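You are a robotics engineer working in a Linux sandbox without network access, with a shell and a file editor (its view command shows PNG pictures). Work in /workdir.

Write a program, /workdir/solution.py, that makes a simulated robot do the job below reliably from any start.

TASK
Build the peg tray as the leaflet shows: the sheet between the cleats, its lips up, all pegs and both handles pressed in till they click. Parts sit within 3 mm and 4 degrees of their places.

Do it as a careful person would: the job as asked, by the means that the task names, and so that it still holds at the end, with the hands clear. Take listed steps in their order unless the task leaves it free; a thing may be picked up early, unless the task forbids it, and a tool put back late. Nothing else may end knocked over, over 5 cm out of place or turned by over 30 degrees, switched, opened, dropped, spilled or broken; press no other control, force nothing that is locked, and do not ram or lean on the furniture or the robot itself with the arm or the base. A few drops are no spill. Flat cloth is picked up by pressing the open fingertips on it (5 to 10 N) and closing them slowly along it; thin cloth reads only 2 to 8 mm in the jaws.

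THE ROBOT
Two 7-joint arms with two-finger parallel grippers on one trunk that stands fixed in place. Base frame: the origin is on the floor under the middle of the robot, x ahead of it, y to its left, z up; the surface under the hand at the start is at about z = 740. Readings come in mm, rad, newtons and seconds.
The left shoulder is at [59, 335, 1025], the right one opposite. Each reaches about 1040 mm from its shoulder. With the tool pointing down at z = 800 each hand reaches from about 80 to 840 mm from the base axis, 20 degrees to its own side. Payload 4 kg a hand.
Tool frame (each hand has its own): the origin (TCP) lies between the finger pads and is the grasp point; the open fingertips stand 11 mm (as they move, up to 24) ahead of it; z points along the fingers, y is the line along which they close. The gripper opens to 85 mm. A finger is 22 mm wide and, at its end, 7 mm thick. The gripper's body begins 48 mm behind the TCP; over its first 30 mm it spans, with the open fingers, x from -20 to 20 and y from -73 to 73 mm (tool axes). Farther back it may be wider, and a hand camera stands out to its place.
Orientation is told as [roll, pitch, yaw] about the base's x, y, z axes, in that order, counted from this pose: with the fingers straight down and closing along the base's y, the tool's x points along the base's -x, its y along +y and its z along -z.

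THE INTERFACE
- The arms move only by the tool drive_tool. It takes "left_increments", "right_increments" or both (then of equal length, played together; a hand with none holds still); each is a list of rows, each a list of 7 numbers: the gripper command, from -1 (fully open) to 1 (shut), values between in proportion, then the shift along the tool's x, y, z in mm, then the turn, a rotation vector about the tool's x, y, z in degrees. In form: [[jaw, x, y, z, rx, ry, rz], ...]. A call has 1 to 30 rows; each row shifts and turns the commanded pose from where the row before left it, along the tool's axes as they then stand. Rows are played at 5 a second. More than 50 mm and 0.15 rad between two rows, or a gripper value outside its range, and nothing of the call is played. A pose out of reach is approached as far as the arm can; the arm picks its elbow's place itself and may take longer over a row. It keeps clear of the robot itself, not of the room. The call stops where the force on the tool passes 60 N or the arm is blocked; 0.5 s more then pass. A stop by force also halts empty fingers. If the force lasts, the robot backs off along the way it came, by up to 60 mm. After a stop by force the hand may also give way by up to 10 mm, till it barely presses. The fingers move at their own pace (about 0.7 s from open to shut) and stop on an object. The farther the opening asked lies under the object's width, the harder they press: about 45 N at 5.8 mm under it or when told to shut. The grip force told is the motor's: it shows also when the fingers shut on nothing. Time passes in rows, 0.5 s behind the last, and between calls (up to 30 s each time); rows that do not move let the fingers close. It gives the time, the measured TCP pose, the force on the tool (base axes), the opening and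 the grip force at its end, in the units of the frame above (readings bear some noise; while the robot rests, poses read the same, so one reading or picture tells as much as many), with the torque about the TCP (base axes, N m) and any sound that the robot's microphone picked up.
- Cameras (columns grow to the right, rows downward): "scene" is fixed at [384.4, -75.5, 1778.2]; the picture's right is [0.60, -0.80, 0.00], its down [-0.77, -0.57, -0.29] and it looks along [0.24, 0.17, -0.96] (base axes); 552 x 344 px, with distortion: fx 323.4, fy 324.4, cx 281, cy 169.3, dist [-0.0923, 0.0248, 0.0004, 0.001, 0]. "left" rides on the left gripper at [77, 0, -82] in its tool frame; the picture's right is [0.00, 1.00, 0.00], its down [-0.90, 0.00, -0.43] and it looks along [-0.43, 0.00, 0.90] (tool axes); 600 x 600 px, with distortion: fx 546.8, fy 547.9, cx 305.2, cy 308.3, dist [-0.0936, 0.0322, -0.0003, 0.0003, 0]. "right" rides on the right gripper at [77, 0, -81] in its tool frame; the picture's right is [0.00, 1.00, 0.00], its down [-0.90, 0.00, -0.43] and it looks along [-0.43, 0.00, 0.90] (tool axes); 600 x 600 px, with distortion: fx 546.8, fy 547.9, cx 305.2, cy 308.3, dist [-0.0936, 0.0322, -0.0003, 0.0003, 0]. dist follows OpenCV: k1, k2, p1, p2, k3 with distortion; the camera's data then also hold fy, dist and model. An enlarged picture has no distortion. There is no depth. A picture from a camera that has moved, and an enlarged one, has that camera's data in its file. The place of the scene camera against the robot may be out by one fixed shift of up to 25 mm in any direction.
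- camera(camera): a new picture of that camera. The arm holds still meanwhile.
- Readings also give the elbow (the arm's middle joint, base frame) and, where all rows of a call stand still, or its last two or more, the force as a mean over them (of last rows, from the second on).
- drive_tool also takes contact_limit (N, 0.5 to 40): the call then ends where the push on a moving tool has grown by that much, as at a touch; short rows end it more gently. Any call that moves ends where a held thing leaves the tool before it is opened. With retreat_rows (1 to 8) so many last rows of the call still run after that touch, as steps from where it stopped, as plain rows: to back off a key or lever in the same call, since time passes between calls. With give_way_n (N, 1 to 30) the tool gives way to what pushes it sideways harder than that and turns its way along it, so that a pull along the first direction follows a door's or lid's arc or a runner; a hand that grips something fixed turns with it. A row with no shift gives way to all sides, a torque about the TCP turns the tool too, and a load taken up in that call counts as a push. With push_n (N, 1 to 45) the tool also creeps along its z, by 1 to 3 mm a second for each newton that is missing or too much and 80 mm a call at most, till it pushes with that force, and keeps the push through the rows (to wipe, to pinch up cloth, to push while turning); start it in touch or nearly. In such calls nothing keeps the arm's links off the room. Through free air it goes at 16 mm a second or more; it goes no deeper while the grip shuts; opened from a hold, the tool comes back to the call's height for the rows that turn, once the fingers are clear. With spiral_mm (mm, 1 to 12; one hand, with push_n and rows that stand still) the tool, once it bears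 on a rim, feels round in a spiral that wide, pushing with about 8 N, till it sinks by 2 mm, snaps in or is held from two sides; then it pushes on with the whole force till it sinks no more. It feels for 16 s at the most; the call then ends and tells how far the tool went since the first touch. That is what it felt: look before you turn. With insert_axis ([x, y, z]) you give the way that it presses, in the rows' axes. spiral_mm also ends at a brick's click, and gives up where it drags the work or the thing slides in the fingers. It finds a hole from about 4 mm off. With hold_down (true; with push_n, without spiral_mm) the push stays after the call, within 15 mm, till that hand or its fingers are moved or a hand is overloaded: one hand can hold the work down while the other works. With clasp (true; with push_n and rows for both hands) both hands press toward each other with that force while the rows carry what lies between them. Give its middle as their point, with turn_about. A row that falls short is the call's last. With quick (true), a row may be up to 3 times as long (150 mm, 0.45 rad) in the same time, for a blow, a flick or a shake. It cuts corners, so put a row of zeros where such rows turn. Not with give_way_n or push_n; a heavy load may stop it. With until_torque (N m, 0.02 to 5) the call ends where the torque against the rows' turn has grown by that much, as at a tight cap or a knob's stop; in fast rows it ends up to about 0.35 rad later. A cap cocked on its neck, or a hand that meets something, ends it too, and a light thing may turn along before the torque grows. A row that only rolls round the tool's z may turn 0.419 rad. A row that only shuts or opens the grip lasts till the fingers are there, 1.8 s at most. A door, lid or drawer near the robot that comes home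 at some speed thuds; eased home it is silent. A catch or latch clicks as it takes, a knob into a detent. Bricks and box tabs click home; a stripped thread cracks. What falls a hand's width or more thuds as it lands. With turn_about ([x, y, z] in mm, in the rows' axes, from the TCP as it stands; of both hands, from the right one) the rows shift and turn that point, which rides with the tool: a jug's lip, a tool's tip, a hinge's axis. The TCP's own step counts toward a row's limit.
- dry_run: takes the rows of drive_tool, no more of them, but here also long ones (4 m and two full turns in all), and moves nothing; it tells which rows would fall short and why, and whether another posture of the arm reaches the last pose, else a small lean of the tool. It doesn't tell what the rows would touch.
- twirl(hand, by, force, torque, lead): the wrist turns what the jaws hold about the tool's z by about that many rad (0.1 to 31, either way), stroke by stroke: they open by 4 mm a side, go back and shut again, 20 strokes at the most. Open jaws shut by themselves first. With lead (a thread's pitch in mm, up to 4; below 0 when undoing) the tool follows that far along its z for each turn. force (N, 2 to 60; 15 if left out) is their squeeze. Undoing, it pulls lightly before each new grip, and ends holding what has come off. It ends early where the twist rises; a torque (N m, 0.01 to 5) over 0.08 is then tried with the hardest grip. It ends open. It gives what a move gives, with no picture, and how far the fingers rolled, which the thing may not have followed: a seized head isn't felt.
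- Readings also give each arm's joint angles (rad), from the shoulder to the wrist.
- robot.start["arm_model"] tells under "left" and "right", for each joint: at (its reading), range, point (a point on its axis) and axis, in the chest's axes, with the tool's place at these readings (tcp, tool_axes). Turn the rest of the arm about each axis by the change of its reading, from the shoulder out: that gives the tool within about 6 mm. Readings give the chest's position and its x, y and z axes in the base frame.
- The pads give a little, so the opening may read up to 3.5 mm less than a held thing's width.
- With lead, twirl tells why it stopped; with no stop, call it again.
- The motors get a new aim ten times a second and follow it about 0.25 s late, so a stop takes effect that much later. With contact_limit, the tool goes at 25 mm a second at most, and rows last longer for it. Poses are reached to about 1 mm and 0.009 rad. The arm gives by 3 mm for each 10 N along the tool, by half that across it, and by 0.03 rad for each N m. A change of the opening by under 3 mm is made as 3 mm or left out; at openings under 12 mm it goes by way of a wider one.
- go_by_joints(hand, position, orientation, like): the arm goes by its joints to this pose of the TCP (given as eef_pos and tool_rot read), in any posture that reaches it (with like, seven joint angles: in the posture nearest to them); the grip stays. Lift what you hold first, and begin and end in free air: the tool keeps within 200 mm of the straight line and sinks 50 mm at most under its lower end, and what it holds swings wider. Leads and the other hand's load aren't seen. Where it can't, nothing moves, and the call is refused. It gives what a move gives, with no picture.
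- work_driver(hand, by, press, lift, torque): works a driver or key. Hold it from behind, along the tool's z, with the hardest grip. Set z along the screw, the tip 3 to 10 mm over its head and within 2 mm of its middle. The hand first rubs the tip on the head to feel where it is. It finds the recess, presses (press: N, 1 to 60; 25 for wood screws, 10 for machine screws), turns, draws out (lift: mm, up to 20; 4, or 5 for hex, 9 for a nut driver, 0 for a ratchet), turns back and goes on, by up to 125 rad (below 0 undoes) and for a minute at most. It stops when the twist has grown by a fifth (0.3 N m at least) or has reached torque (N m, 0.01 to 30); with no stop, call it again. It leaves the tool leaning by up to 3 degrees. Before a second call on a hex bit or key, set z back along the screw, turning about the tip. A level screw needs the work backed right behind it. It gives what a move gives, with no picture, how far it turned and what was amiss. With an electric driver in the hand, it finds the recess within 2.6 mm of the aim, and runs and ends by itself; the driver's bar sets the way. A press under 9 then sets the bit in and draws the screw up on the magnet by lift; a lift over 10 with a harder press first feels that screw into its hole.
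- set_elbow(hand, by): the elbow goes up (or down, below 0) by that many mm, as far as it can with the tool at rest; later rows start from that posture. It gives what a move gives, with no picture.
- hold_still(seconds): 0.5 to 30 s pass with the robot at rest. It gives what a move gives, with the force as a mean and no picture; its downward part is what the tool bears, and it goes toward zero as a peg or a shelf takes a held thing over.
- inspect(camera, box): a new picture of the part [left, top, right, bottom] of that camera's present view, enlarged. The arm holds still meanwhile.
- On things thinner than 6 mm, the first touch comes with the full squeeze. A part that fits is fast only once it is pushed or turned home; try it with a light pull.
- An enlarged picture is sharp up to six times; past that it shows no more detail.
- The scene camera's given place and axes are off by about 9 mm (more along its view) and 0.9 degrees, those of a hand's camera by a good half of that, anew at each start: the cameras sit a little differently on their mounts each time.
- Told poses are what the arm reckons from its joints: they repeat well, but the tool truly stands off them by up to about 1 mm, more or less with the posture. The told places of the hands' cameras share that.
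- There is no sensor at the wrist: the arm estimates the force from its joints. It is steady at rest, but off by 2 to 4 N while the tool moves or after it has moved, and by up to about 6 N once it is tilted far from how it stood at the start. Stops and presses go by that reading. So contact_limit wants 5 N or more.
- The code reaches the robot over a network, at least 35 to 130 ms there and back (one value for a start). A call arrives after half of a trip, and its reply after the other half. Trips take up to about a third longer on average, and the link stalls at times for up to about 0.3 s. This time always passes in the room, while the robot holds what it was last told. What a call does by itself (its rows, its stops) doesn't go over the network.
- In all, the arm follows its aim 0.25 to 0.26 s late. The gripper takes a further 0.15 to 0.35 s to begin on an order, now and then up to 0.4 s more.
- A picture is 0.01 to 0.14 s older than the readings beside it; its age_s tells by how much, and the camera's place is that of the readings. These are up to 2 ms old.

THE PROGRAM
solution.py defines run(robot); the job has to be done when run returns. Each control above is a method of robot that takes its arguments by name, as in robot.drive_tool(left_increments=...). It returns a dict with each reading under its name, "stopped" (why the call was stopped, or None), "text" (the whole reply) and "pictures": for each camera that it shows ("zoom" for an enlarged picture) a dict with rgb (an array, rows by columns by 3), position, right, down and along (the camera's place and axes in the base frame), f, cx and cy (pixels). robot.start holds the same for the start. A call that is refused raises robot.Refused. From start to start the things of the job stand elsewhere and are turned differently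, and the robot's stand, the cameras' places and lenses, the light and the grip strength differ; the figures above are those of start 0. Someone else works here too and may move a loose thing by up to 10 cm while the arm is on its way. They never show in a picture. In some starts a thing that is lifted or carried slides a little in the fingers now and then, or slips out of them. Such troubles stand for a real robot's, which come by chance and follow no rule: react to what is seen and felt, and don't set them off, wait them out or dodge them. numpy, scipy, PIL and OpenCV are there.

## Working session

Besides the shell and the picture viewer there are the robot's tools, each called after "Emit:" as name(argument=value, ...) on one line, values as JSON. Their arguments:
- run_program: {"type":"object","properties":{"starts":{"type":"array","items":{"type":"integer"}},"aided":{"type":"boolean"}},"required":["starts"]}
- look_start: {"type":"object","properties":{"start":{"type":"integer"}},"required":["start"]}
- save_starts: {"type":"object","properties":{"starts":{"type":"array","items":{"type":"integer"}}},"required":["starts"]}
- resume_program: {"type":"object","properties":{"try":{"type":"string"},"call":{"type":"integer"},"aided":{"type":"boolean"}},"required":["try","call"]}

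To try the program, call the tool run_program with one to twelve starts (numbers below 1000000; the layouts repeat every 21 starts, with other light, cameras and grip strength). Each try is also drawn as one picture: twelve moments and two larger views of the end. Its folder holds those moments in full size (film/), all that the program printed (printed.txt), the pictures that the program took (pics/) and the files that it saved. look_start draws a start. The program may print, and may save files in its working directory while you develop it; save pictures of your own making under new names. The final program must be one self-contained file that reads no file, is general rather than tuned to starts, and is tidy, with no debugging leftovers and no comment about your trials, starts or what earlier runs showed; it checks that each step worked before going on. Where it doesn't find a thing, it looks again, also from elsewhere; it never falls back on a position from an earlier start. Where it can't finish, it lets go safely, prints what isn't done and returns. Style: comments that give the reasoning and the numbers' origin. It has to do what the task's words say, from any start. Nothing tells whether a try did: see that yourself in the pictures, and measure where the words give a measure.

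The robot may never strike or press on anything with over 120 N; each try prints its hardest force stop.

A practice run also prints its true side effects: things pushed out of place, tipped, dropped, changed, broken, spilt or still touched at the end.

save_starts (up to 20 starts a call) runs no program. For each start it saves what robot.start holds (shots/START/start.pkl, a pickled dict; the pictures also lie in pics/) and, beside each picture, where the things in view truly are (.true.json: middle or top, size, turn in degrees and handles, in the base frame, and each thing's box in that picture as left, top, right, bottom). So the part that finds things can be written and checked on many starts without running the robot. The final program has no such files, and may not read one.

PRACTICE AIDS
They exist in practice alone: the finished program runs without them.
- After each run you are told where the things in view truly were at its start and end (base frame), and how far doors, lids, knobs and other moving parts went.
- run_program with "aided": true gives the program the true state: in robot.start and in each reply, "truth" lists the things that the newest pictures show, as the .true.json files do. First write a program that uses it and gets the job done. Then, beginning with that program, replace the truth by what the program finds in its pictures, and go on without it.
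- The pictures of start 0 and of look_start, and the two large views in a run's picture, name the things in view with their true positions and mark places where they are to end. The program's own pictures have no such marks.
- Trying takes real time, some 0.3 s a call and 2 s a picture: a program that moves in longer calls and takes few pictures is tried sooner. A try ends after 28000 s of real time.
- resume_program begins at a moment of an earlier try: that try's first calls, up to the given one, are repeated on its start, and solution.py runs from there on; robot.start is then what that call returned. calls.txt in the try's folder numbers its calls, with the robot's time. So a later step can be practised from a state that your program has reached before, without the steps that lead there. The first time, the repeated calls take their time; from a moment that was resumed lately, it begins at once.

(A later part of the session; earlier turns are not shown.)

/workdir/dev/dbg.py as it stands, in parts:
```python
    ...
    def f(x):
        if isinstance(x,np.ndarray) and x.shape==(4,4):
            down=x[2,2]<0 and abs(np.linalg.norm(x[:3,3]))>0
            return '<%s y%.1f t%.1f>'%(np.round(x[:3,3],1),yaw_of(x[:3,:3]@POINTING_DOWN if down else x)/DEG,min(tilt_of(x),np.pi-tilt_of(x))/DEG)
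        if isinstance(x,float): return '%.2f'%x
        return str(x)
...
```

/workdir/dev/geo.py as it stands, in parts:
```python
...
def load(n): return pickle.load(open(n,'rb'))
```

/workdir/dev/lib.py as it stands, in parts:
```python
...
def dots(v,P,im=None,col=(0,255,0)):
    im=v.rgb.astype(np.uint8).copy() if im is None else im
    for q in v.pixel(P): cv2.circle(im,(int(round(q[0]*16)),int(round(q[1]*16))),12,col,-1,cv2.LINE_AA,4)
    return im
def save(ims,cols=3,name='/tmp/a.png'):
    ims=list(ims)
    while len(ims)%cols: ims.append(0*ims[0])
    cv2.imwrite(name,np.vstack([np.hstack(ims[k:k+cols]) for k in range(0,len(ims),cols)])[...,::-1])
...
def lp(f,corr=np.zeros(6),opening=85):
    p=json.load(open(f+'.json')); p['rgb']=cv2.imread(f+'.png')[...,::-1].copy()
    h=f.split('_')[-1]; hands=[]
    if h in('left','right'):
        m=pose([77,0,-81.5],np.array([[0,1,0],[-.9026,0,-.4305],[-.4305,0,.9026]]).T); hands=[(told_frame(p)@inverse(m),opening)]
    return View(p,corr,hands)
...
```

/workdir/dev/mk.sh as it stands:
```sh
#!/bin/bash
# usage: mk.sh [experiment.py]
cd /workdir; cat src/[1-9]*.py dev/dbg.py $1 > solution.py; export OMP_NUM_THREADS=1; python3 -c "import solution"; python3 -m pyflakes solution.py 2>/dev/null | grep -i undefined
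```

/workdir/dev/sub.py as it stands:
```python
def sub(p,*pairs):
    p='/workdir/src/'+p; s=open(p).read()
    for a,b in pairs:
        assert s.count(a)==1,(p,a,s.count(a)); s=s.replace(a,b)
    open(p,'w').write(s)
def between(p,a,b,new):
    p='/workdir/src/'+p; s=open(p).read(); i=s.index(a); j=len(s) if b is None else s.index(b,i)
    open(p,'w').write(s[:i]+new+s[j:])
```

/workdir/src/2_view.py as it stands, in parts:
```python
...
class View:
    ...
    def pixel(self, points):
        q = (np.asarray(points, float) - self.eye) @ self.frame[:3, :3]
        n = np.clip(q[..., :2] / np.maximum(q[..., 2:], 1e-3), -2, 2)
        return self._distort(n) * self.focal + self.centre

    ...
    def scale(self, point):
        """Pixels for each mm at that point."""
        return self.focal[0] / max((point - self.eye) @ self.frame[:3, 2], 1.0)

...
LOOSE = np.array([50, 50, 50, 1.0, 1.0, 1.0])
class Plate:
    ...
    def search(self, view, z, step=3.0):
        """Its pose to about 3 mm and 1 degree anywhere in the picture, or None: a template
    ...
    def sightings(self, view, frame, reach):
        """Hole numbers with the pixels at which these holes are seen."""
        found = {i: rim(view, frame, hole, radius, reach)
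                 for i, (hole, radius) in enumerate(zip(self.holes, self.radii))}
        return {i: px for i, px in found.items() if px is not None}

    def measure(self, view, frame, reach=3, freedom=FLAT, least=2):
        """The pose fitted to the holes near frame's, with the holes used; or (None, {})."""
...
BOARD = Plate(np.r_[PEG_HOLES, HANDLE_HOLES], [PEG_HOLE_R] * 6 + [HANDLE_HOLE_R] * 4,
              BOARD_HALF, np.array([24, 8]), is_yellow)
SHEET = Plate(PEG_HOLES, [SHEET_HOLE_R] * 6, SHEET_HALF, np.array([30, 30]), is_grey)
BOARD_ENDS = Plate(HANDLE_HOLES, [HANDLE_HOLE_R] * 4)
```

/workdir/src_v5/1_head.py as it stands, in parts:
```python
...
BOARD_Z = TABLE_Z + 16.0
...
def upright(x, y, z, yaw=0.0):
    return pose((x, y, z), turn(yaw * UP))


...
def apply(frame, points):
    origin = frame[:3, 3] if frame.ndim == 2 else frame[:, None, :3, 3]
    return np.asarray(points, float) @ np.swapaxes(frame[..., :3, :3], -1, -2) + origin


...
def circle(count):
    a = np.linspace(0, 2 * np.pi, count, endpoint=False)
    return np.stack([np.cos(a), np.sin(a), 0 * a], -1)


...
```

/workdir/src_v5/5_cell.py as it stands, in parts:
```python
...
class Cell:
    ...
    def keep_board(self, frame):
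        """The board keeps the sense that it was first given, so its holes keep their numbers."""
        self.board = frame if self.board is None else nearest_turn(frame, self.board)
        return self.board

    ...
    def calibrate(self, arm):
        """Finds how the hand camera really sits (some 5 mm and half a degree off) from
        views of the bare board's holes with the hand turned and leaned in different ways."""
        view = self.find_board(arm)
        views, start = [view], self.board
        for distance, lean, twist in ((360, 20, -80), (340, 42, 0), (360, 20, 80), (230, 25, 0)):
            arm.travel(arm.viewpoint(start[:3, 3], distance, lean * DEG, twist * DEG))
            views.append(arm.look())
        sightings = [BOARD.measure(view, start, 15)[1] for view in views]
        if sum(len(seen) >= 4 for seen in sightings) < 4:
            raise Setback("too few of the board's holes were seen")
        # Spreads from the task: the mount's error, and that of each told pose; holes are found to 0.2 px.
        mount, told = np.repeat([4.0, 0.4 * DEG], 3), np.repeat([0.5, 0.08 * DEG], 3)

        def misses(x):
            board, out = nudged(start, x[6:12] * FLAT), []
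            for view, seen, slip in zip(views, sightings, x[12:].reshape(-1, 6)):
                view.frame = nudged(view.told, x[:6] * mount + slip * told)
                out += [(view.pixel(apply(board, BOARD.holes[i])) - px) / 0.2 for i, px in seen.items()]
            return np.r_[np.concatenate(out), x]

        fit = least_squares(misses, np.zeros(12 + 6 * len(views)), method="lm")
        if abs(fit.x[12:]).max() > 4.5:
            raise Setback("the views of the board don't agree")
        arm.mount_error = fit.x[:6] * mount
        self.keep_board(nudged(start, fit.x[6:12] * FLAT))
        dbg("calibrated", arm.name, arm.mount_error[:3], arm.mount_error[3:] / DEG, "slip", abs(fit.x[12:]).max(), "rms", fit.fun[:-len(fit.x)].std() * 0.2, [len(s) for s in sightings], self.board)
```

View /tmp/a.png

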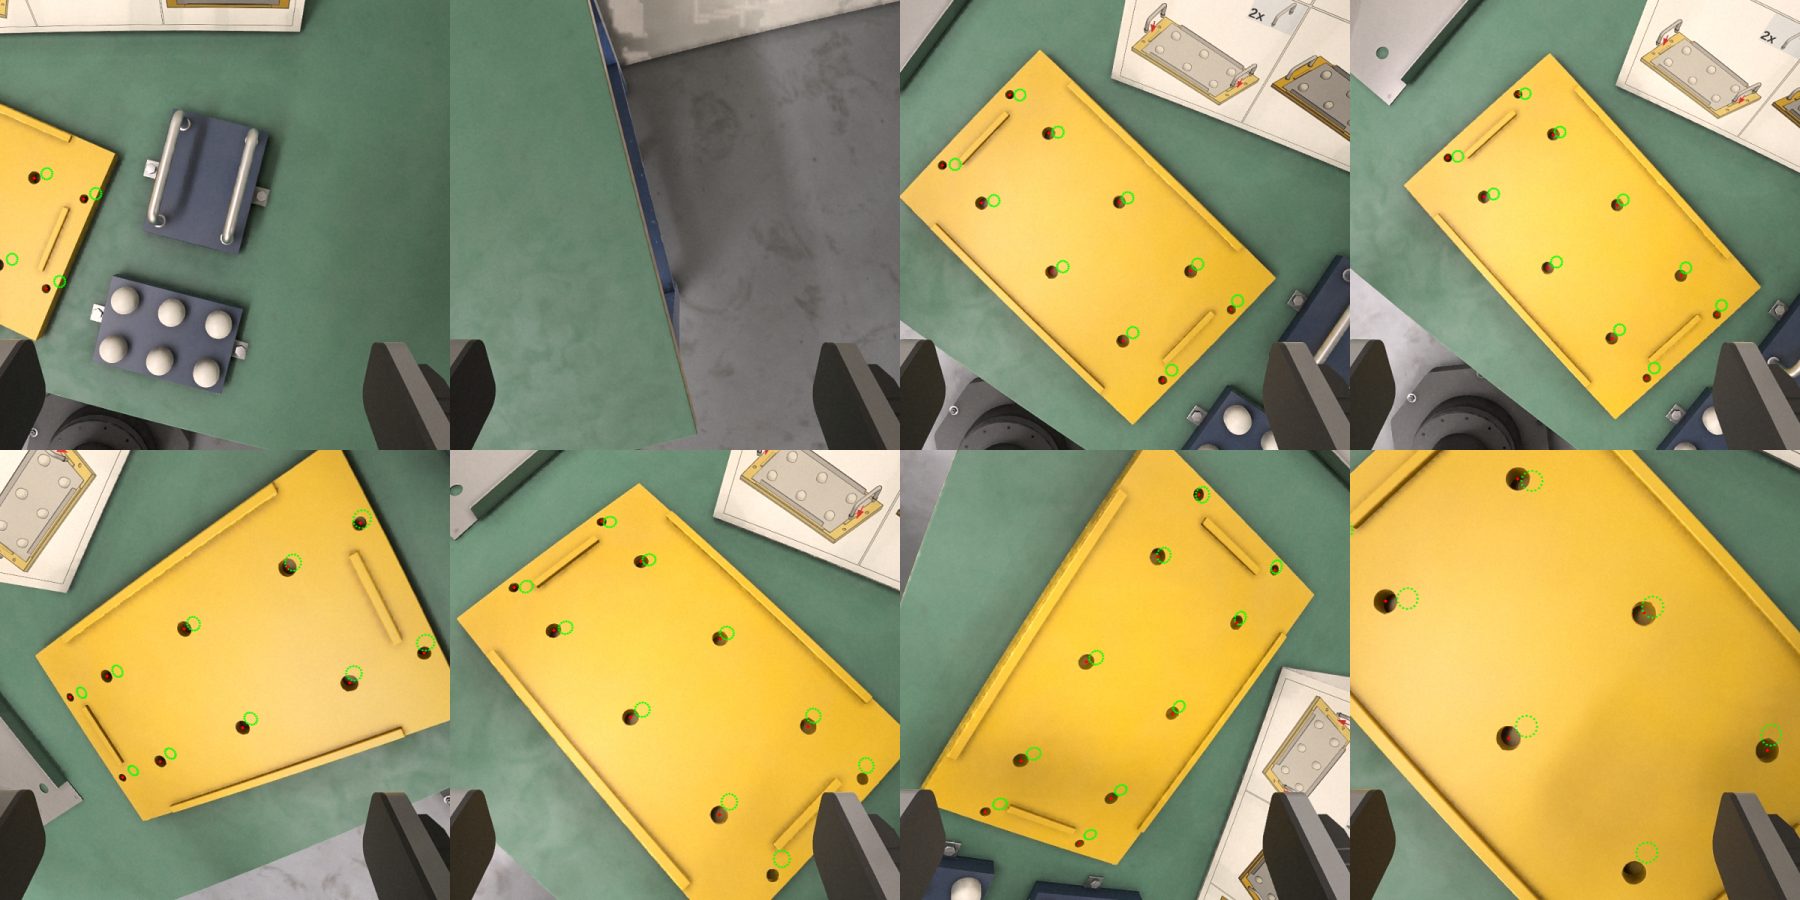

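```bash
cd /workdir; export OMP_NUM_THREADS=1 OPENBLAS_NUM_THREADS=1; grep -h calibrated runs/03[123]_start*/log.txt | sort -u | cut -c1-130 | awk 'NR%2' | head -40; grep -l "calibrated" runs/*_start25/log.txt | xargs grep calibrated; cat runs/033_start29/log.txt | head -30 | cut -c1-250
```

```text
calibrated left [ 0.   -1.18 10.94] [ 0.34 -0.5  -0.53] slip 0.51 rms 0.05 [10, 9, 8, 6, 2] <[704.9 180.4 756. ] y1.2 t0.0>
calibrated left [ 1.56 -0.39  6.31] [ 0.34 -0.   -0.27] slip 0.52 rms 0.08 [10, 10, 8, 9, 5] <[743.4 156.9 756. ] y14.8 t0.0>
calibrated left [ 2.06 -3.57 -4.52] [-0.11  0.23 -0.32] slip 0.49 rms 0.06 [10, 10, 9, 10, 6] <[638.8 194.4 756. ] y99.4 t0.0>
calibrated left [ 5.2   1.79 -6.04] [ 0.54 -0.18 -0.57] slip 0.56 rms 0.08 [10, 9, 9, 10, 5] <[678.4 174.2 756. ] y145.3 t0.0>
calibrated left [ 5.3   7.7  -6.08] [-0.62  0.48 -0.24] slip 0.62 rms 0.09 [10, 9, 7, 0, 5] <[743.3 156.4 756. ] y15.2 t0.0>
calibrated left [-0.02 -1.16 10.97] [ 0.36 -0.5  -0.5 ] slip 0.47 rms 0.06 [10, 9, 8, 5, 2] <[705.1 180.5 756. ] y1.1 t0.0>
calibrated left [-0.73 -4.2  -8.07] [ 0.19 -0.59 -0.13] slip 0.52 rms 0.06 [10, 9, 8, 9, 4] <[693.7 243.5 756. ] y170.5 t0.0>
calibrated left [-1.29 -2.78  0.02] [-0.04 -0.02 -0.32] slip 0.90 rms 0.07 [10, 9, 9, 10, 5] <[679.4 173.3 756. ] y145.2 t0.0>
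calibrated left [-2.05 -2.32 -7.11] [ 1.12  0.31 -0.07] slip 0.87 rms 0.08 [10, 10, 8, 9, 5] <[682.4 126.3 756. ] y9.6 t0.0>
calibrated left [-2.88  2.37 -1.78] [-0.39  0.08 -0.39] slip 0.60 rms 0.06 [10, 10, 9, 9, 5] <[694.1 180.3 756. ] y6.6 t0.0>
calibrated left [-3.91  3.59  6.17] [ 0.17 -0.21 -0.39] slip 0.45 rms 0.08 [10, 9, 8, 9, 5] <[737.7 172.9 756. ] y157.9 t0.0>
calibrated left [1.33 4.29 4.84] [ 0.3  -0.03 -0.14] slip 0.71 rms 0.07 [10, 9, 8, 9, 4] <[692.5 244.  756. ] y170.4 t0.0>
calibrated left [4.73 2.41 5.16] [ 0.09  0.15 -0.59] slip 0.63 rms 0.08 [10, 9, 8, 9, 5] <[738.1 173.3 756. ] y158.0 t0.0>
calibrated right [  6.44  -1.72 -10.91] [-0.06 -0.48 -0.24] slip 0.71 rms 0.07 [10, 10, 9, 9, 2] <[638.  194.7 756. ] y99.6 t0.0>
calibrated right [ 1.24 -5.12 -0.75] [ 0.02 -0.22 -0.35] slip 0.71 rms 0.07 [10, 10, 9, 10, 5] <[693.1 244.2 756. ] y170.5 t0.0>
calibrated right [ 3.18 -2.63  1.2 ] [ 0.2   0.05 -0.39] slip 0.57 rms 0.11 [10, 10, 10, 10, 7] <[639.2 195.  756. ] y99.4 t0.0>
calibrated right [-0.09  3.26 -2.2 ] [0.37 0.47 0.14] slip 0.71 rms 0.07 [10, 10, 9, 10, 5] <[693.9 243.6 756. ] y170.4 t0.0>
calibrated right [-0.24 -2.23 -3.63] [-0.51 -0.02  0.06] slip 1.10 rms 0.08 [10, 10, 8, 9, 5] <[682.2 188.6 756. ] y69.9 t0.0>
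calibrated right [-0.82  1.07  2.65] [0.03 0.41 0.53] slip 0.73 rms 0.10 [10, 10, 10, 10, 6] <[650.4 194.5 756. ] y98.4 t0.0>
calibrated right [-2.13  2.94 10.35] [ 0.16  0.43 -0.07] slip 1.34 rms 0.07 [10, 9, 8, 10, 4] <[693.1 179.7 756. ] y6.8 t0.0>
calibrated right [-3.44 -0.77  1.98] [ 0.28  0.1  -0.39] slip 0.88 rms 0.08 [10, 10, 10, 10, 6] <[651.1 193.5 756. ] y98.2 t0.0>
calibrated right [-4.42 -0.77  7.3 ] [-0.31  0.43 -0.53] slip 0.58 rms 0.09 [10, 9, 9, 10, 5] <[742.8 155.9 756. ] y14.9 t0.0>
calibrated right [0.71 1.09 5.07] [ 0.03  0.29 -0.27] slip 0.91 rms 0.06 [10, 9, 8, 10, 5] <[682.  125.5 756. ] y9.7 t0.0>
calibrated right [0.93 2.23 4.87] [0.13 0.66 0.27] slip 0.83 rms 0.08 [10, 9, 8, 10, 4] <[704.6 180.1 756. ] y1.3 t0.0>
calibrated right [10.79  0.72 10.73] [ 0.11 -0.31  0.2 ] slip 0.74 rms 0.08 [10, 4, 8, 10, 2] <[671.4 145.4 756. ] y-1.4 t0.0>
calibrated right [ 6.22 -5.23 12.21] [ 0.04  0.08 -0.45] slip 0.75 rms 0.06 [10, 6, 8, 9, 2] <[668.4 129.6 756. ] y80.7 t0.0>
calibrated left [-3.63  4.37  7.28] [0.06 0.39 0.14] slip 0.97 rms 0.10 [10, 10, 9, 10, 5] <[668.6 129.1 756. ] y80.6 t0.0>
calibrated right [-0.42 -1.26 -8.  ] [-0.12  0.27 -0.39] slip 0.45 rms 0.09 [10, 10, 9, 10, 7] <[738.6 173.5 756. ] y158.0 t0.0>
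calibrated left [4.73 2.41 5.16] [ 0.09  0.15 -0.59] slip 0.63 rms 0.08 [10, 9, 8, 9, 5] <[738.1 173.3 756. ] y158.0 t0.0>
sheet <[758.8 534.6 740. ] y139.4 t0.0> plan left <[ 0. 94. 26.] y0.0 t0.0> 0
   felt l 87.20 <[697.8 463.9 766.7] y139.3 t0.0> aim-err [0. 0. 0.] F [-1.2, -0.4, 0.9] o 25.20 ["stopped in row 8 (left hand): the force on the tool changed by as much as was asked; the commanded pose now lies on the row's line, as far along as the
depth [0.15 0.72 0.7 ]
   lifted 55 33.4 l 91.70 <[696.7 463.2 822.8] y139.3 t0.3> aim-err [-0.55 -0.35  0.05] F [0.9, -2.7, -1.2] o 2.20 
UNSEEN
is_laid <[-2.8 -1.5  3. ] y-0.0 t1.4> 2.85
SETBACK sheet the sheet doesn't lie between the cleats 53
is_laid <[-2.7 -1.4  3. ] y-0.0 t1.3> 2.77
sheet <[741.4 174.  758.9] y158.0 t1.3> plan left <[  2.  -94.   26.9] y0.0 t5.0> 0
   felt l 146.40 <[774.6 261.5 788.8] y158.1 t5.7> aim-err [0. 0. 0.] F [-1.5, -0.2, 4.3] o 24.80 ["stopped in row 8 (left hand): the force on the tool changed by as much as was asked; the commanded pose now lies on the row's line, as far along as th
depth [0.38 0.06 1.06]
   lifted 55 33.7 l 150.90 <[774.7 261.4 844.2] y158.1 t5.5> aim-err [ 0.05 -0.05 -0.3 ] F [0.1, -0.4, -1.7] o 2.20 
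sheet in board 6 <[-0.6  0.7 11.7] y-0.2 t0.1> droop -1.52 slid <[-1.4  0.4  0.6] y0.2 t0.2> board <[ 0.   0.1 -0. ] y0.0 t0.0>
sheet in board 6 <[-0.8 -0.3  6.9] y0.3 t0.3> droop -1.37 slid <[-0.2 -0.4 -0.7] y-0.0 t0.2> board <[-0.   0.2 -0. ] y-0.0 t0.0>
sheet in board 6 <[-0.1  0.2  6.7] y-0.1 t0.3> droop -1.51 slid <[0.1 0.1 0.3] y-0.0 t0.1> board <[-0.   0.1  0. ] y-0.0 t0.0>
is_laid <[-0.2 -0.3 -0.4] y-0.2 t0.5> 0.73
CALL 84
found <[ 656.3 -102.8  758. ] y0.0 t0.0> <[ 606.2 -102.6  758. ] y-1.0 t0.0> <[ 656.1 -150.7  758. ] y-0.4 t0.0> <[ 606.  -150.6  758. ] y-0.8 t0.0> <[ 655.9 -198.6  758. ] y0.5 t0.0> <[ 605.9 -198.6  758. ] y0.4 t0.0> <[ 789.1 -115.9  756. ] y-0.0 t
PART 1 89 184.90
plan left stop 0 cost 1.44 true True hold <[ 2.   0.  26.5] y0.0 t20.0> pick <[ 654.8 -101.5  784.5] y140.0 t20.0> put <[847.4 182.2 784.5] y168.0 t20.0> goal tilt 0.00
refit <[ 655.8 -102.2  758. ] y140.0 t0.0> 0.95
grasped 25.60 38.80 [-1.9 -1.7  4.6]
lifts [ 2  2  2  2  1  0  0  0  0  0  3  9 15 15 15 15 15  9  3  0  0  0  0  0  0]
own 0.71 <[-0.4  0.   0. ] y0.0 t0.0>
pressed True 13.6/-2,-0,3 11.4/-0,0,5 10.1/-0,1,8 9.4/-1,-1,9 6.7/-1,-3,12 6.2/-1,-2,12 5.5/-4,-1,15 5.0/-3,-2,16 0.9/-3,-1,15* at <[-0.4 -0.1  0.9] y0.2 t0.9>
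PART 2 124 264.00
plan left stop 0 cost 1.39 true True hold <[ 2.   0.  26.5] y0.0 t20.0> pick <[ 604.7 -101.3  784.5] y139.0 t20.0> put <[810.8  91.4 784.5] y158.1 t20.0> goal tilt 0.00
refit <[ 605.1 -102.2  758. ] y139.0 t0.0> 0.95
```

```bash
cd /workdir; export OMP_NUM_THREADS=1 OPENBLAS_NUM_THREADS=1; cat > /tmp/ed.py <<'E'
exec(open('/workdir/dev/sub.py').read())
sub('5_cell.py',('''        sightings = [BOARD.measure(view, start, 15)[1] for view in views]
''','''        sightings = []
        for view in views:
            # The mount's error, 15 mm at worst, is in this view and in the one that start is from.
            rough = BOARD.measure(view, start, 28, LOOSE, 3)[0]
            sightings.append({} if rough is None else BOARD.measure(view, rough, 4, LOOSE, 3)[1])
'''),('if sum(len(seen) >= 4 for seen in sightings) < 4:','if sum(map(bool, sightings)) < 4:'))
E
python3 /tmp/ed.py; cat > /tmp/t3.py <<'E'
exec(open('/workdir/dev/lib.py').read())
import re
class A: pass
class C(Cell):
    def __init__(s,fs): s.fs=iter(fs); s.board=None
    def find_board(s,arm):
        v=lp(next(s.fs)); f=BOARD.search(v,BOARD_Z); m=BOARD.measure(v,f,7)[0]; f=f if m is None else m
        e=BOARD_ENDS.measure(v,f,3)[0]; s.keep_board(f if e is None else e); return v
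for d in sorted(glob.glob('/workdir/runs/033_start*')):
    L=[l for l in open(d+'/log.txt') if l.startswith('calibrated')]
    for h in ('right','left'):
        fs=[f[:-4] for f in sorted(glob.glob(d+'/pics/*_%s.png'%h))][1:]
        # first close view marks the end of the five
        z=[json.load(open(f+'.json'))['position'][2] for f in fs]
        k=[i for i,v in enumerate(z) if v<1000]
        if not k: continue
        c=C(fs[k[0]-4:k[0]+1]); a=A(); a.name=h; a.travel=lambda *x:0; a.viewpoint=lambda *x:0; a.look=lambda: lp(next(c.fs))
        t=time.time()
        try: c.calibrate(a)
        except Setback as e: print(e)
        print('   was',[l[11:110] for l in L if h in l],d[-2:],round(time.time()-t,1))
E
python3 /tmp/t3.py | cut -c1-140; sed -n 40,54p runs/033_start29/calls.txt | tr '\n' ';'; ls runs/033_start29/pics | grep png | tr '\n' ' ' | cut -c1-500
```

```text
calibrated right [-0.26 -2.21 -3.63] [-0.5  -0.02  0.04] slip 1.1103861228449623 rms 0.08342505895620375 [10, 10, 8, 9, 5] [682.16 188.65 75
   was ['right [-0.24 -2.23 -3.63] [-0.51 -0.02  0.06] slip 1.10 rms 0.08 [10, 10, 8, 9, 5] <[682.2 188.6 75'] 21 6.7
calibrated left [3.52 3.08 1.77] [ 0.01 -0.31  0.54] slip 0.6819429420356967 rms 0.07978722149081428 [10, 10, 9, 10, 5] [682.22 187.75 756. 
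   was ['left [3.52 3.09 1.77] [ 0.01 -0.31  0.54] slip 0.66 rms 0.08 [10, 10, 9, 10, 5] <[682.2 187.7 756. '] 21 7.2
calibrated right [-3.46 -0.77  1.98] [ 0.28  0.1  -0.39] slip 0.8997946146106748 rms 0.08329993882957644 [10, 10, 10, 10, 6] [651.1  193.49 
   was ['right [-3.44 -0.77  1.98] [ 0.28  0.1  -0.39] slip 0.88 rms 0.08 [10, 10, 10, 10, 6] <[651.1 193.5 '] 22 10.9
calibrated left [-0.66  1.18 -7.92] [-0.1   0.35 -0.35] slip 0.9533897758618887 rms 0.08533154515837903 [10, 10, 9, 10, 7] [650.5  192.47 75
   was ['left [-0.62  1.11 -7.91] [-0.12  0.35 -0.36] slip 0.99 rms 0.08 [10, 10, 9, 10, 5] <[650.5 192.5 75'] 22 10.5
calibrated right [ 0.17 -0.52  2.03] [-0.06  0.21 -0.39] slip 0.8244355977560242 rms 0.07330950699507255 [10, 9, 8, 10, 4] [704.57 181.6  75
   was ['right [ 0.19 -0.53  2.03] [-0.06  0.2  -0.39] slip 0.81 rms 0.07 [10, 9, 8, 10, 4] <[704.6 181.6 75'] 23 7.4
calibrated left [ 7.26  3.5  -5.5 ] [ 0.29  0.02 -0.1 ] slip 1.0110029757060932 rms 0.08632397500448016 [10, 10, 8, 9, 4] [704.43 180.52 756
   was ['left [ 7.21  3.49 -5.54] [ 0.28  0.03 -0.11] slip 0.99 rms 0.09 [10, 9, 8, 10, 4] <[704.4 180.5 756'] 23 8.3
calibrated right [ 1.25 -5.12 -0.75] [ 0.02 -0.22 -0.35] slip 0.7153267227419654 rms 0.06857311860442687 [10, 10, 9, 10, 5] [693.08 244.24 7
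   was ['right [ 1.24 -5.12 -0.75] [ 0.02 -0.22 -0.35] slip 0.71 rms 0.07 [10, 10, 9, 10, 5] <[693.1 244.2 7'] 24 9.8
calibrated left [1.32 4.31 4.84] [ 0.3  -0.02 -0.14] slip 0.6986702632794218 rms 0.07157758789310435 [10, 9, 8, 9, 4] [692.49 243.96 756.  ]
   was ['left [1.33 4.29 4.84] [ 0.3  -0.03 -0.14] slip 0.71 rms 0.07 [10, 9, 8, 9, 4] <[692.5 244.  756. ] '] 24 6.7
calibrated right [ 6.54 -5.41 12.37] [ 0.05  0.07 -0.41] slip 0.8890017459064 rms 0.09563745135073877 [10, 10, 8, 9, 4] [668.66 129.68 756. 
   was [] 25 10.6
calibrated right [10.72  0.55 10.72] [ 0.07 -0.31  0.29] slip 0.7112638405570841 rms 0.061079644782544976 [10, 9, 8, 10, 4] [671.32 145.37 7
   was ['right [10.79  0.72 10.73] [ 0.11 -0.31  0.2 ] slip 0.74 rms 0.08 [10, 4, 8, 10, 2] <[671.4 145.4 75'] 26 10.9
calibrated left [-3.67  3.03 -2.14] [-0.19  0.14  0.08] slip 0.8963828544527149 rms 0.07718226729461591 [10, 10, 8, 10, 5] [671.01 146.03 75
   was ['left [-3.66  3.01 -2.14] [-0.19  0.14  0.07] slip 0.94 rms 0.08 [10, 10, 8, 10, 5] <[671. 146. 756.'] 26 11.2
calibrated right [3.53 1.52 1.03] [-0.04 -0.62  0.13] slip 0.7406407763690126 rms 0.06922346387706796 [10, 10, 9, 10, 5] [679.67 172.72 756.
   was ['right [3.52 1.51 1.03] [-0.04 -0.62  0.13] slip 0.75 rms 0.07 [10, 10, 9, 10, 5] <[679.7 172.7 756.'] 27 10.5
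calibrated left [-1.25 -2.82  0.  ] [-0.05 -0.02 -0.31] slip 0.8870370803892036 rms 0.0649867714978533 [10, 9, 8, 10, 5] [679.36 173.35 756.
   was ['left [-1.29 -2.78  0.02] [-0.04 -0.02 -0.32] slip 0.90 rms 0.07 [10, 9, 9, 10, 5] <[679.4 173.3 756'] 27 9.5
calibrated right [1.91 1.43 2.72] [ 0.09 -0.19  0.14] slip 0.44397056332170204 rms 0.08369384758145161 [10, 10, 9, 10, 6] [698.56 246.85 756
   was ['right [1.96 1.45 2.71] [ 0.09 -0.2   0.14] slip 0.45 rms 0.09 [10, 10, 9, 10, 7] <[698.6 246.9 756.'] 28 12.0
calibrated left [-5.86 -0.2   0.67] [ 0.31 -0.09 -0.41] slip 1.003048399747854 rms 0.07884788211234427 [10, 9, 8, 9, 5] [696.95 247.1  756. 
   was ['left [-5.86 -0.2   0.67] [ 0.31 -0.09 -0.42] slip 0.99 rms 0.08 [10, 9, 8, 9, 5] <[696.9 247.1 756.'] 28 10.2
calibrated right [-0.41 -1.27 -8.02] [-0.13  0.27 -0.4 ] slip 0.46510868568468083 rms 0.09396481270510744 [10, 10, 9, 10, 7] [738.61 173.47 
   was ['right [-0.42 -1.26 -8.  ] [-0.12  0.27 -0.39] slip 0.45 rms 0.09 [10, 10, 9, 10, 7] <[738.6 173.5 7'] 29 12.4
calibrated left [4.77 2.44 5.18] [ 0.09  0.14 -0.58] slip 0.670407008118167 rms 0.07586585322415551 [10, 9, 8, 9, 5] [738.14 173.32 756.  ] 
   was ['left [4.73 2.41 5.16] [ 0.09  0.15 -0.59] slip 0.63 rms 0.08 [10, 9, 8, 9, 5] <[738.1 173.3 756. ] '] 29 8.4
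calibrated right [ 3.14 -2.62  1.2 ] [ 0.2   0.05 -0.4 ] slip 0.5867096265356639 rms 0.1054775328103838 [10, 10, 10, 10, 6] [639.15 195.04 7
   was ['right [ 3.18 -2.63  1.2 ] [ 0.2   0.05 -0.39] slip 0.57 rms 0.11 [10, 10, 10, 10, 7] <[639.2 195.  '] 30 10.4
calibrated left [ 2.16 -4.    2.96] [-0.05  0.25 -0.55] slip 0.9184669565376024 rms 0.09699364951557223 [10, 10, 9, 10, 6] [637.82 195.84 75
   was ['left [ 2.17 -3.98  2.95] [-0.05  0.24 -0.54] slip 0.91 rms 0.10 [10, 10, 9, 10, 6] <[637.8 195.8 75'] 30 11.7
calibrated right [-3.9   3.98 15.79] [-0.23  0.2  -0.37] slip 0.865190186514003 rms 0.06553175110067905 [10, 9, 8, 10, 5] [682.64 126.3  756
   was ['right [-3.5   4.08 15.52] [-0.23  0.15 -0.17] slip 0.80 rms 0.06 [6, 6, 4, 4, 0] <[682.7 126.3 756.'] 31 8.1
calibrated left [-2.79 -0.68 -2.54] [-0.13  0.08 -0.08] slip 0.5076631020978485 rms 0.06755886767207962 [10, 10, 8, 9, 5] [681.39 125.29 756
   was ['left [-2.81 -0.67 -2.54] [-0.13  0.08 -0.09] slip 0.52 rms 0.07 [10, 10, 8, 9, 5] <[681.4 125.3 756'] 31 9.9
calibrated right [ 1.23 -2.58  8.66] [0.21 0.   0.13] slip 0.7445144494209421 rms 0.07309831565521911 [10, 9, 9, 10, 4] [742.76 156.68 756. 
   was ['right [ 1.35 -2.63  8.65] [ 0.19 -0.02  0.14] slip 0.70 rms 0.08 [10, 9, 9, 10, 5] <[742.7 156.7 75'] 32 8.7
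calibrated left [ 5.23  7.98 -6.19] [-0.64  0.51 -0.03] slip 0.7003535289505959 rms 0.07525918618330471 [10, 10, 7, 9, 5] [742.99 156.55 756
   was ['left [ 5.3   7.7  -6.08] [-0.62  0.48 -0.24] slip 0.62 rms 0.09 [10, 9, 7, 0, 5] <[743.3 156.4 756.'] 32 9.0
40 95.4 s drive_tool;41 99.4 s drive_tool;42 99.5 s camera;43 104.2 s drive_tool;44 105.7 s drive_tool;45 105.8 s camera;46 108.7 s drive_tool;47 109.8 s drive_tool;48 111.8 s drive_tool;49 117.8 s go_by_joints;50 119.0 s drive_tool;51 120.8 s drive_tool;52 123.0 s drive_tool;53 123.1 s camera;54 125.8 s camera;000_left.png 000_right.png 000_scene.png 005_right.png 007_right.png 010_right.png 012_right.png 015_right.png 017_right.png 020_right.png 022_right.png 026_left.png 029_left.png 031_left.png 034_left.png 036_left.png 039_left.png 043_left.png 054_right.png 058_right.png 068_left.png 069_scene.png 071_left.png 074_right.png 077_left.png 090_right.png 092_right.png 094_right.png 104_left.png 107_left.png 110_right.png 115_left.png 117_zoom.png 132_zoom.png 156_left.png 159_zoom.png 173_zoom.png 1
```

```bash
cd /workdir; export OMP_NUM_THREADS=1 OPENBLAS_NUM_THREADS=1; cat > /tmp/t2.py <<'E'
exec(open('/workdir/dev/lib.py').read())
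d='/workdir/runs/033_start29'; board,lm,rm,le,re_=pickle.load(open(d+'/state.pkl','rb'))
vs=[lp(d+'/pics/%03d_right'%n,re_) for n in (54,58,90)]
g=board@upright(0,0,14)
ims=[]
for v in vs:
    ims.append(dots(v,apply(g,(SHEET.holes[:,None]+7*circle(16)).reshape(-1,3))))
    for reach in (12,20): print(reach,{i:np.round((px-v.pixel(apply(g,SHEET.holes[i])))/v.scale(g[:3,3]),1).tolist() for i,px in SHEET.sightings(v,g,reach).items()})
save(ims,3)
E
python3 /tmp/t2.py
```

```text
12 {}
20 {}
12 {2: [2.4, 0.9], 3: [2.0, -1.4], 4: [3.5, 0.6], 5: [2.6, -2.2]}
20 {2: [2.4, 0.9], 3: [2.0, -1.4], 4: [3.5, 0.6], 5: [2.6, -2.2]}
12 {0: [1.6, 0.8], 1: [0.8, 2.7], 2: [1.7, 0.6], 3: [1.2, 2.0], 4: [1.9, -0.1], 5: [1.8, 1.3]}
20 {0: [1.6, 0.8], 1: [0.8, 2.7], 2: [1.7, 0.6], 3: [1.2, 2.0], 4: [1.9, -0.1], 5: [1.8, 1.3]}
```

View /tmp/a.png

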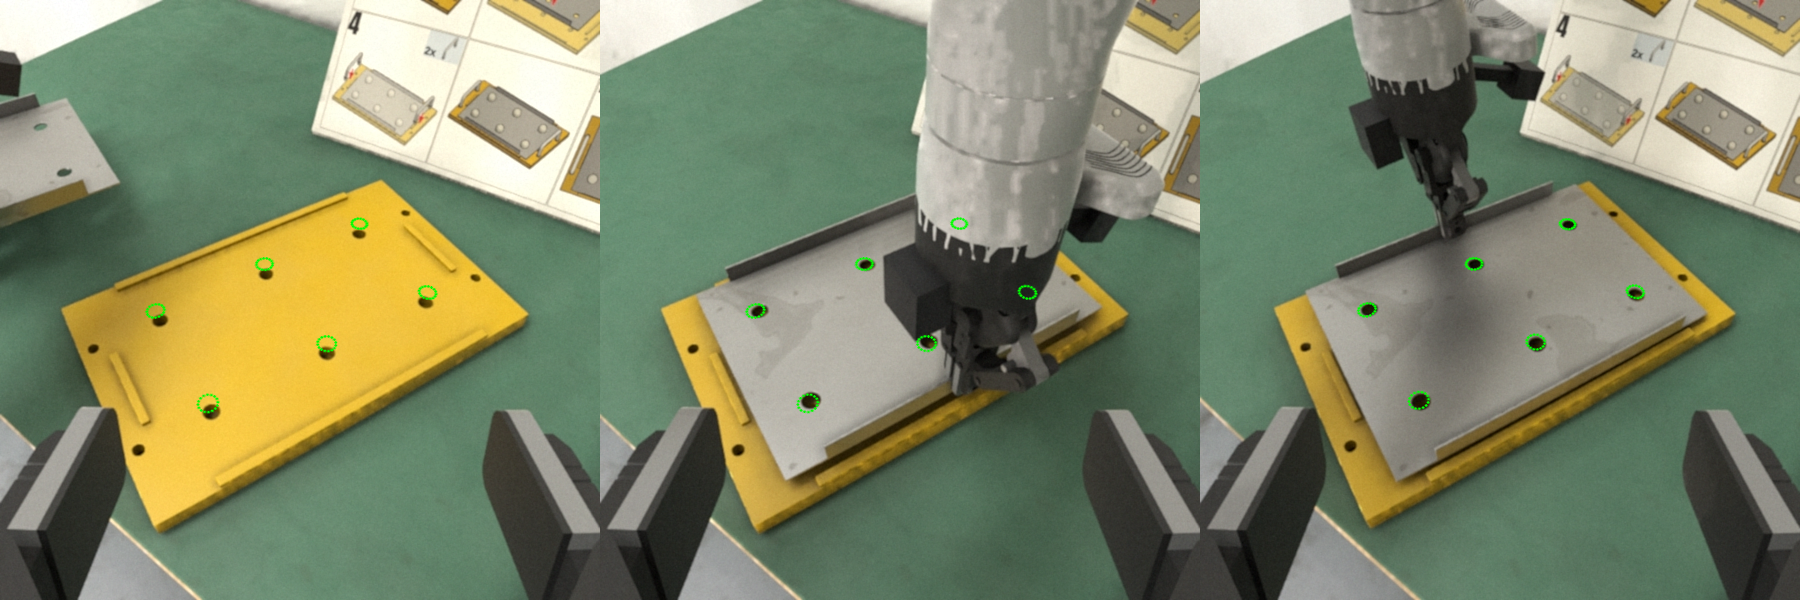

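```bash
cd /workdir; grep -B8 -A8 "blocked" runs/033_start24/log.txt | cut -c1-230; dev/mk.sh
```

```text
grasped 9.60 34.80 [-0.5  0.   1. ]
lifts [ 1  2  2  2  0  0  0  0  0  1  7 13 19 19 19 19 13  7  8 14 14 14 14 14  8  2]
REFUSED it found no way there; nothing moved
REFUSED it found no way there; nothing moved
REFUSED it found no way there; nothing moved
REFUSED it found no way there; nothing moved
REFUSED it found no way there; nothing moved
   view right heading 5 <[561.3 162.8 974.8] y-46.1 t38.4> [0.426, 0.693, -0.637, 1.468, 0.93, 0.553, 0.848] 578.50
      NOTE [317 go_by_joints 580.0] stopped (left hand): the arm was blocked (arm near the other arm); the commanded pose is now the measured one
   view right heading 75 <[773.8   7.7 945.8] y99.9 t26.5> [0.518, 1.002, 0.506, 0.712, -0.71, 1.126, -1.517] 587.50
watched 2 mark 0.63 in seat <[-1.5 -1.7 24.6] y0.0 t1.0> slid <[-1.8 -0.5 -0. ] y0.2 t0.9> 
pressed True 10.6/-2,-0,-0 7.7/-0,0,-1 3.9/-1,0,0 1.2/-0,0,-1 1.1/-1,1,2 1.0/-1,0,6 1.0/-2,-0,8 1.2/-2,-0,11 1.0/-3,0,13 0.0/-2,-0,15* at <[-0.1  2.1  0. ] y-0.3 t1.4>
PART 8 337 616.30
plan right stop 0 cost 0.99 true True hold <[-2.2  1.1 54.2] y-179.4 t13.4> pick <[ 738.  -134.2  810.2] y-179.3 t13.4> put <[536.7 268.7 810.2] y-99.1 t13.4> goal tilt 0.00
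refit <[ 739.6 -135.1  756. ] y0.1 t0.0> 0.66
grasped 9.60 34.70 [-1.9  1.  -1.3]
lifts [ 3  3  3  3  3  3  3  2  0  0  0  0  0  0  0  6 12 18 18 19 19 19 19 13 13 13 13 13 15 15 15 15 15  9  3]
```

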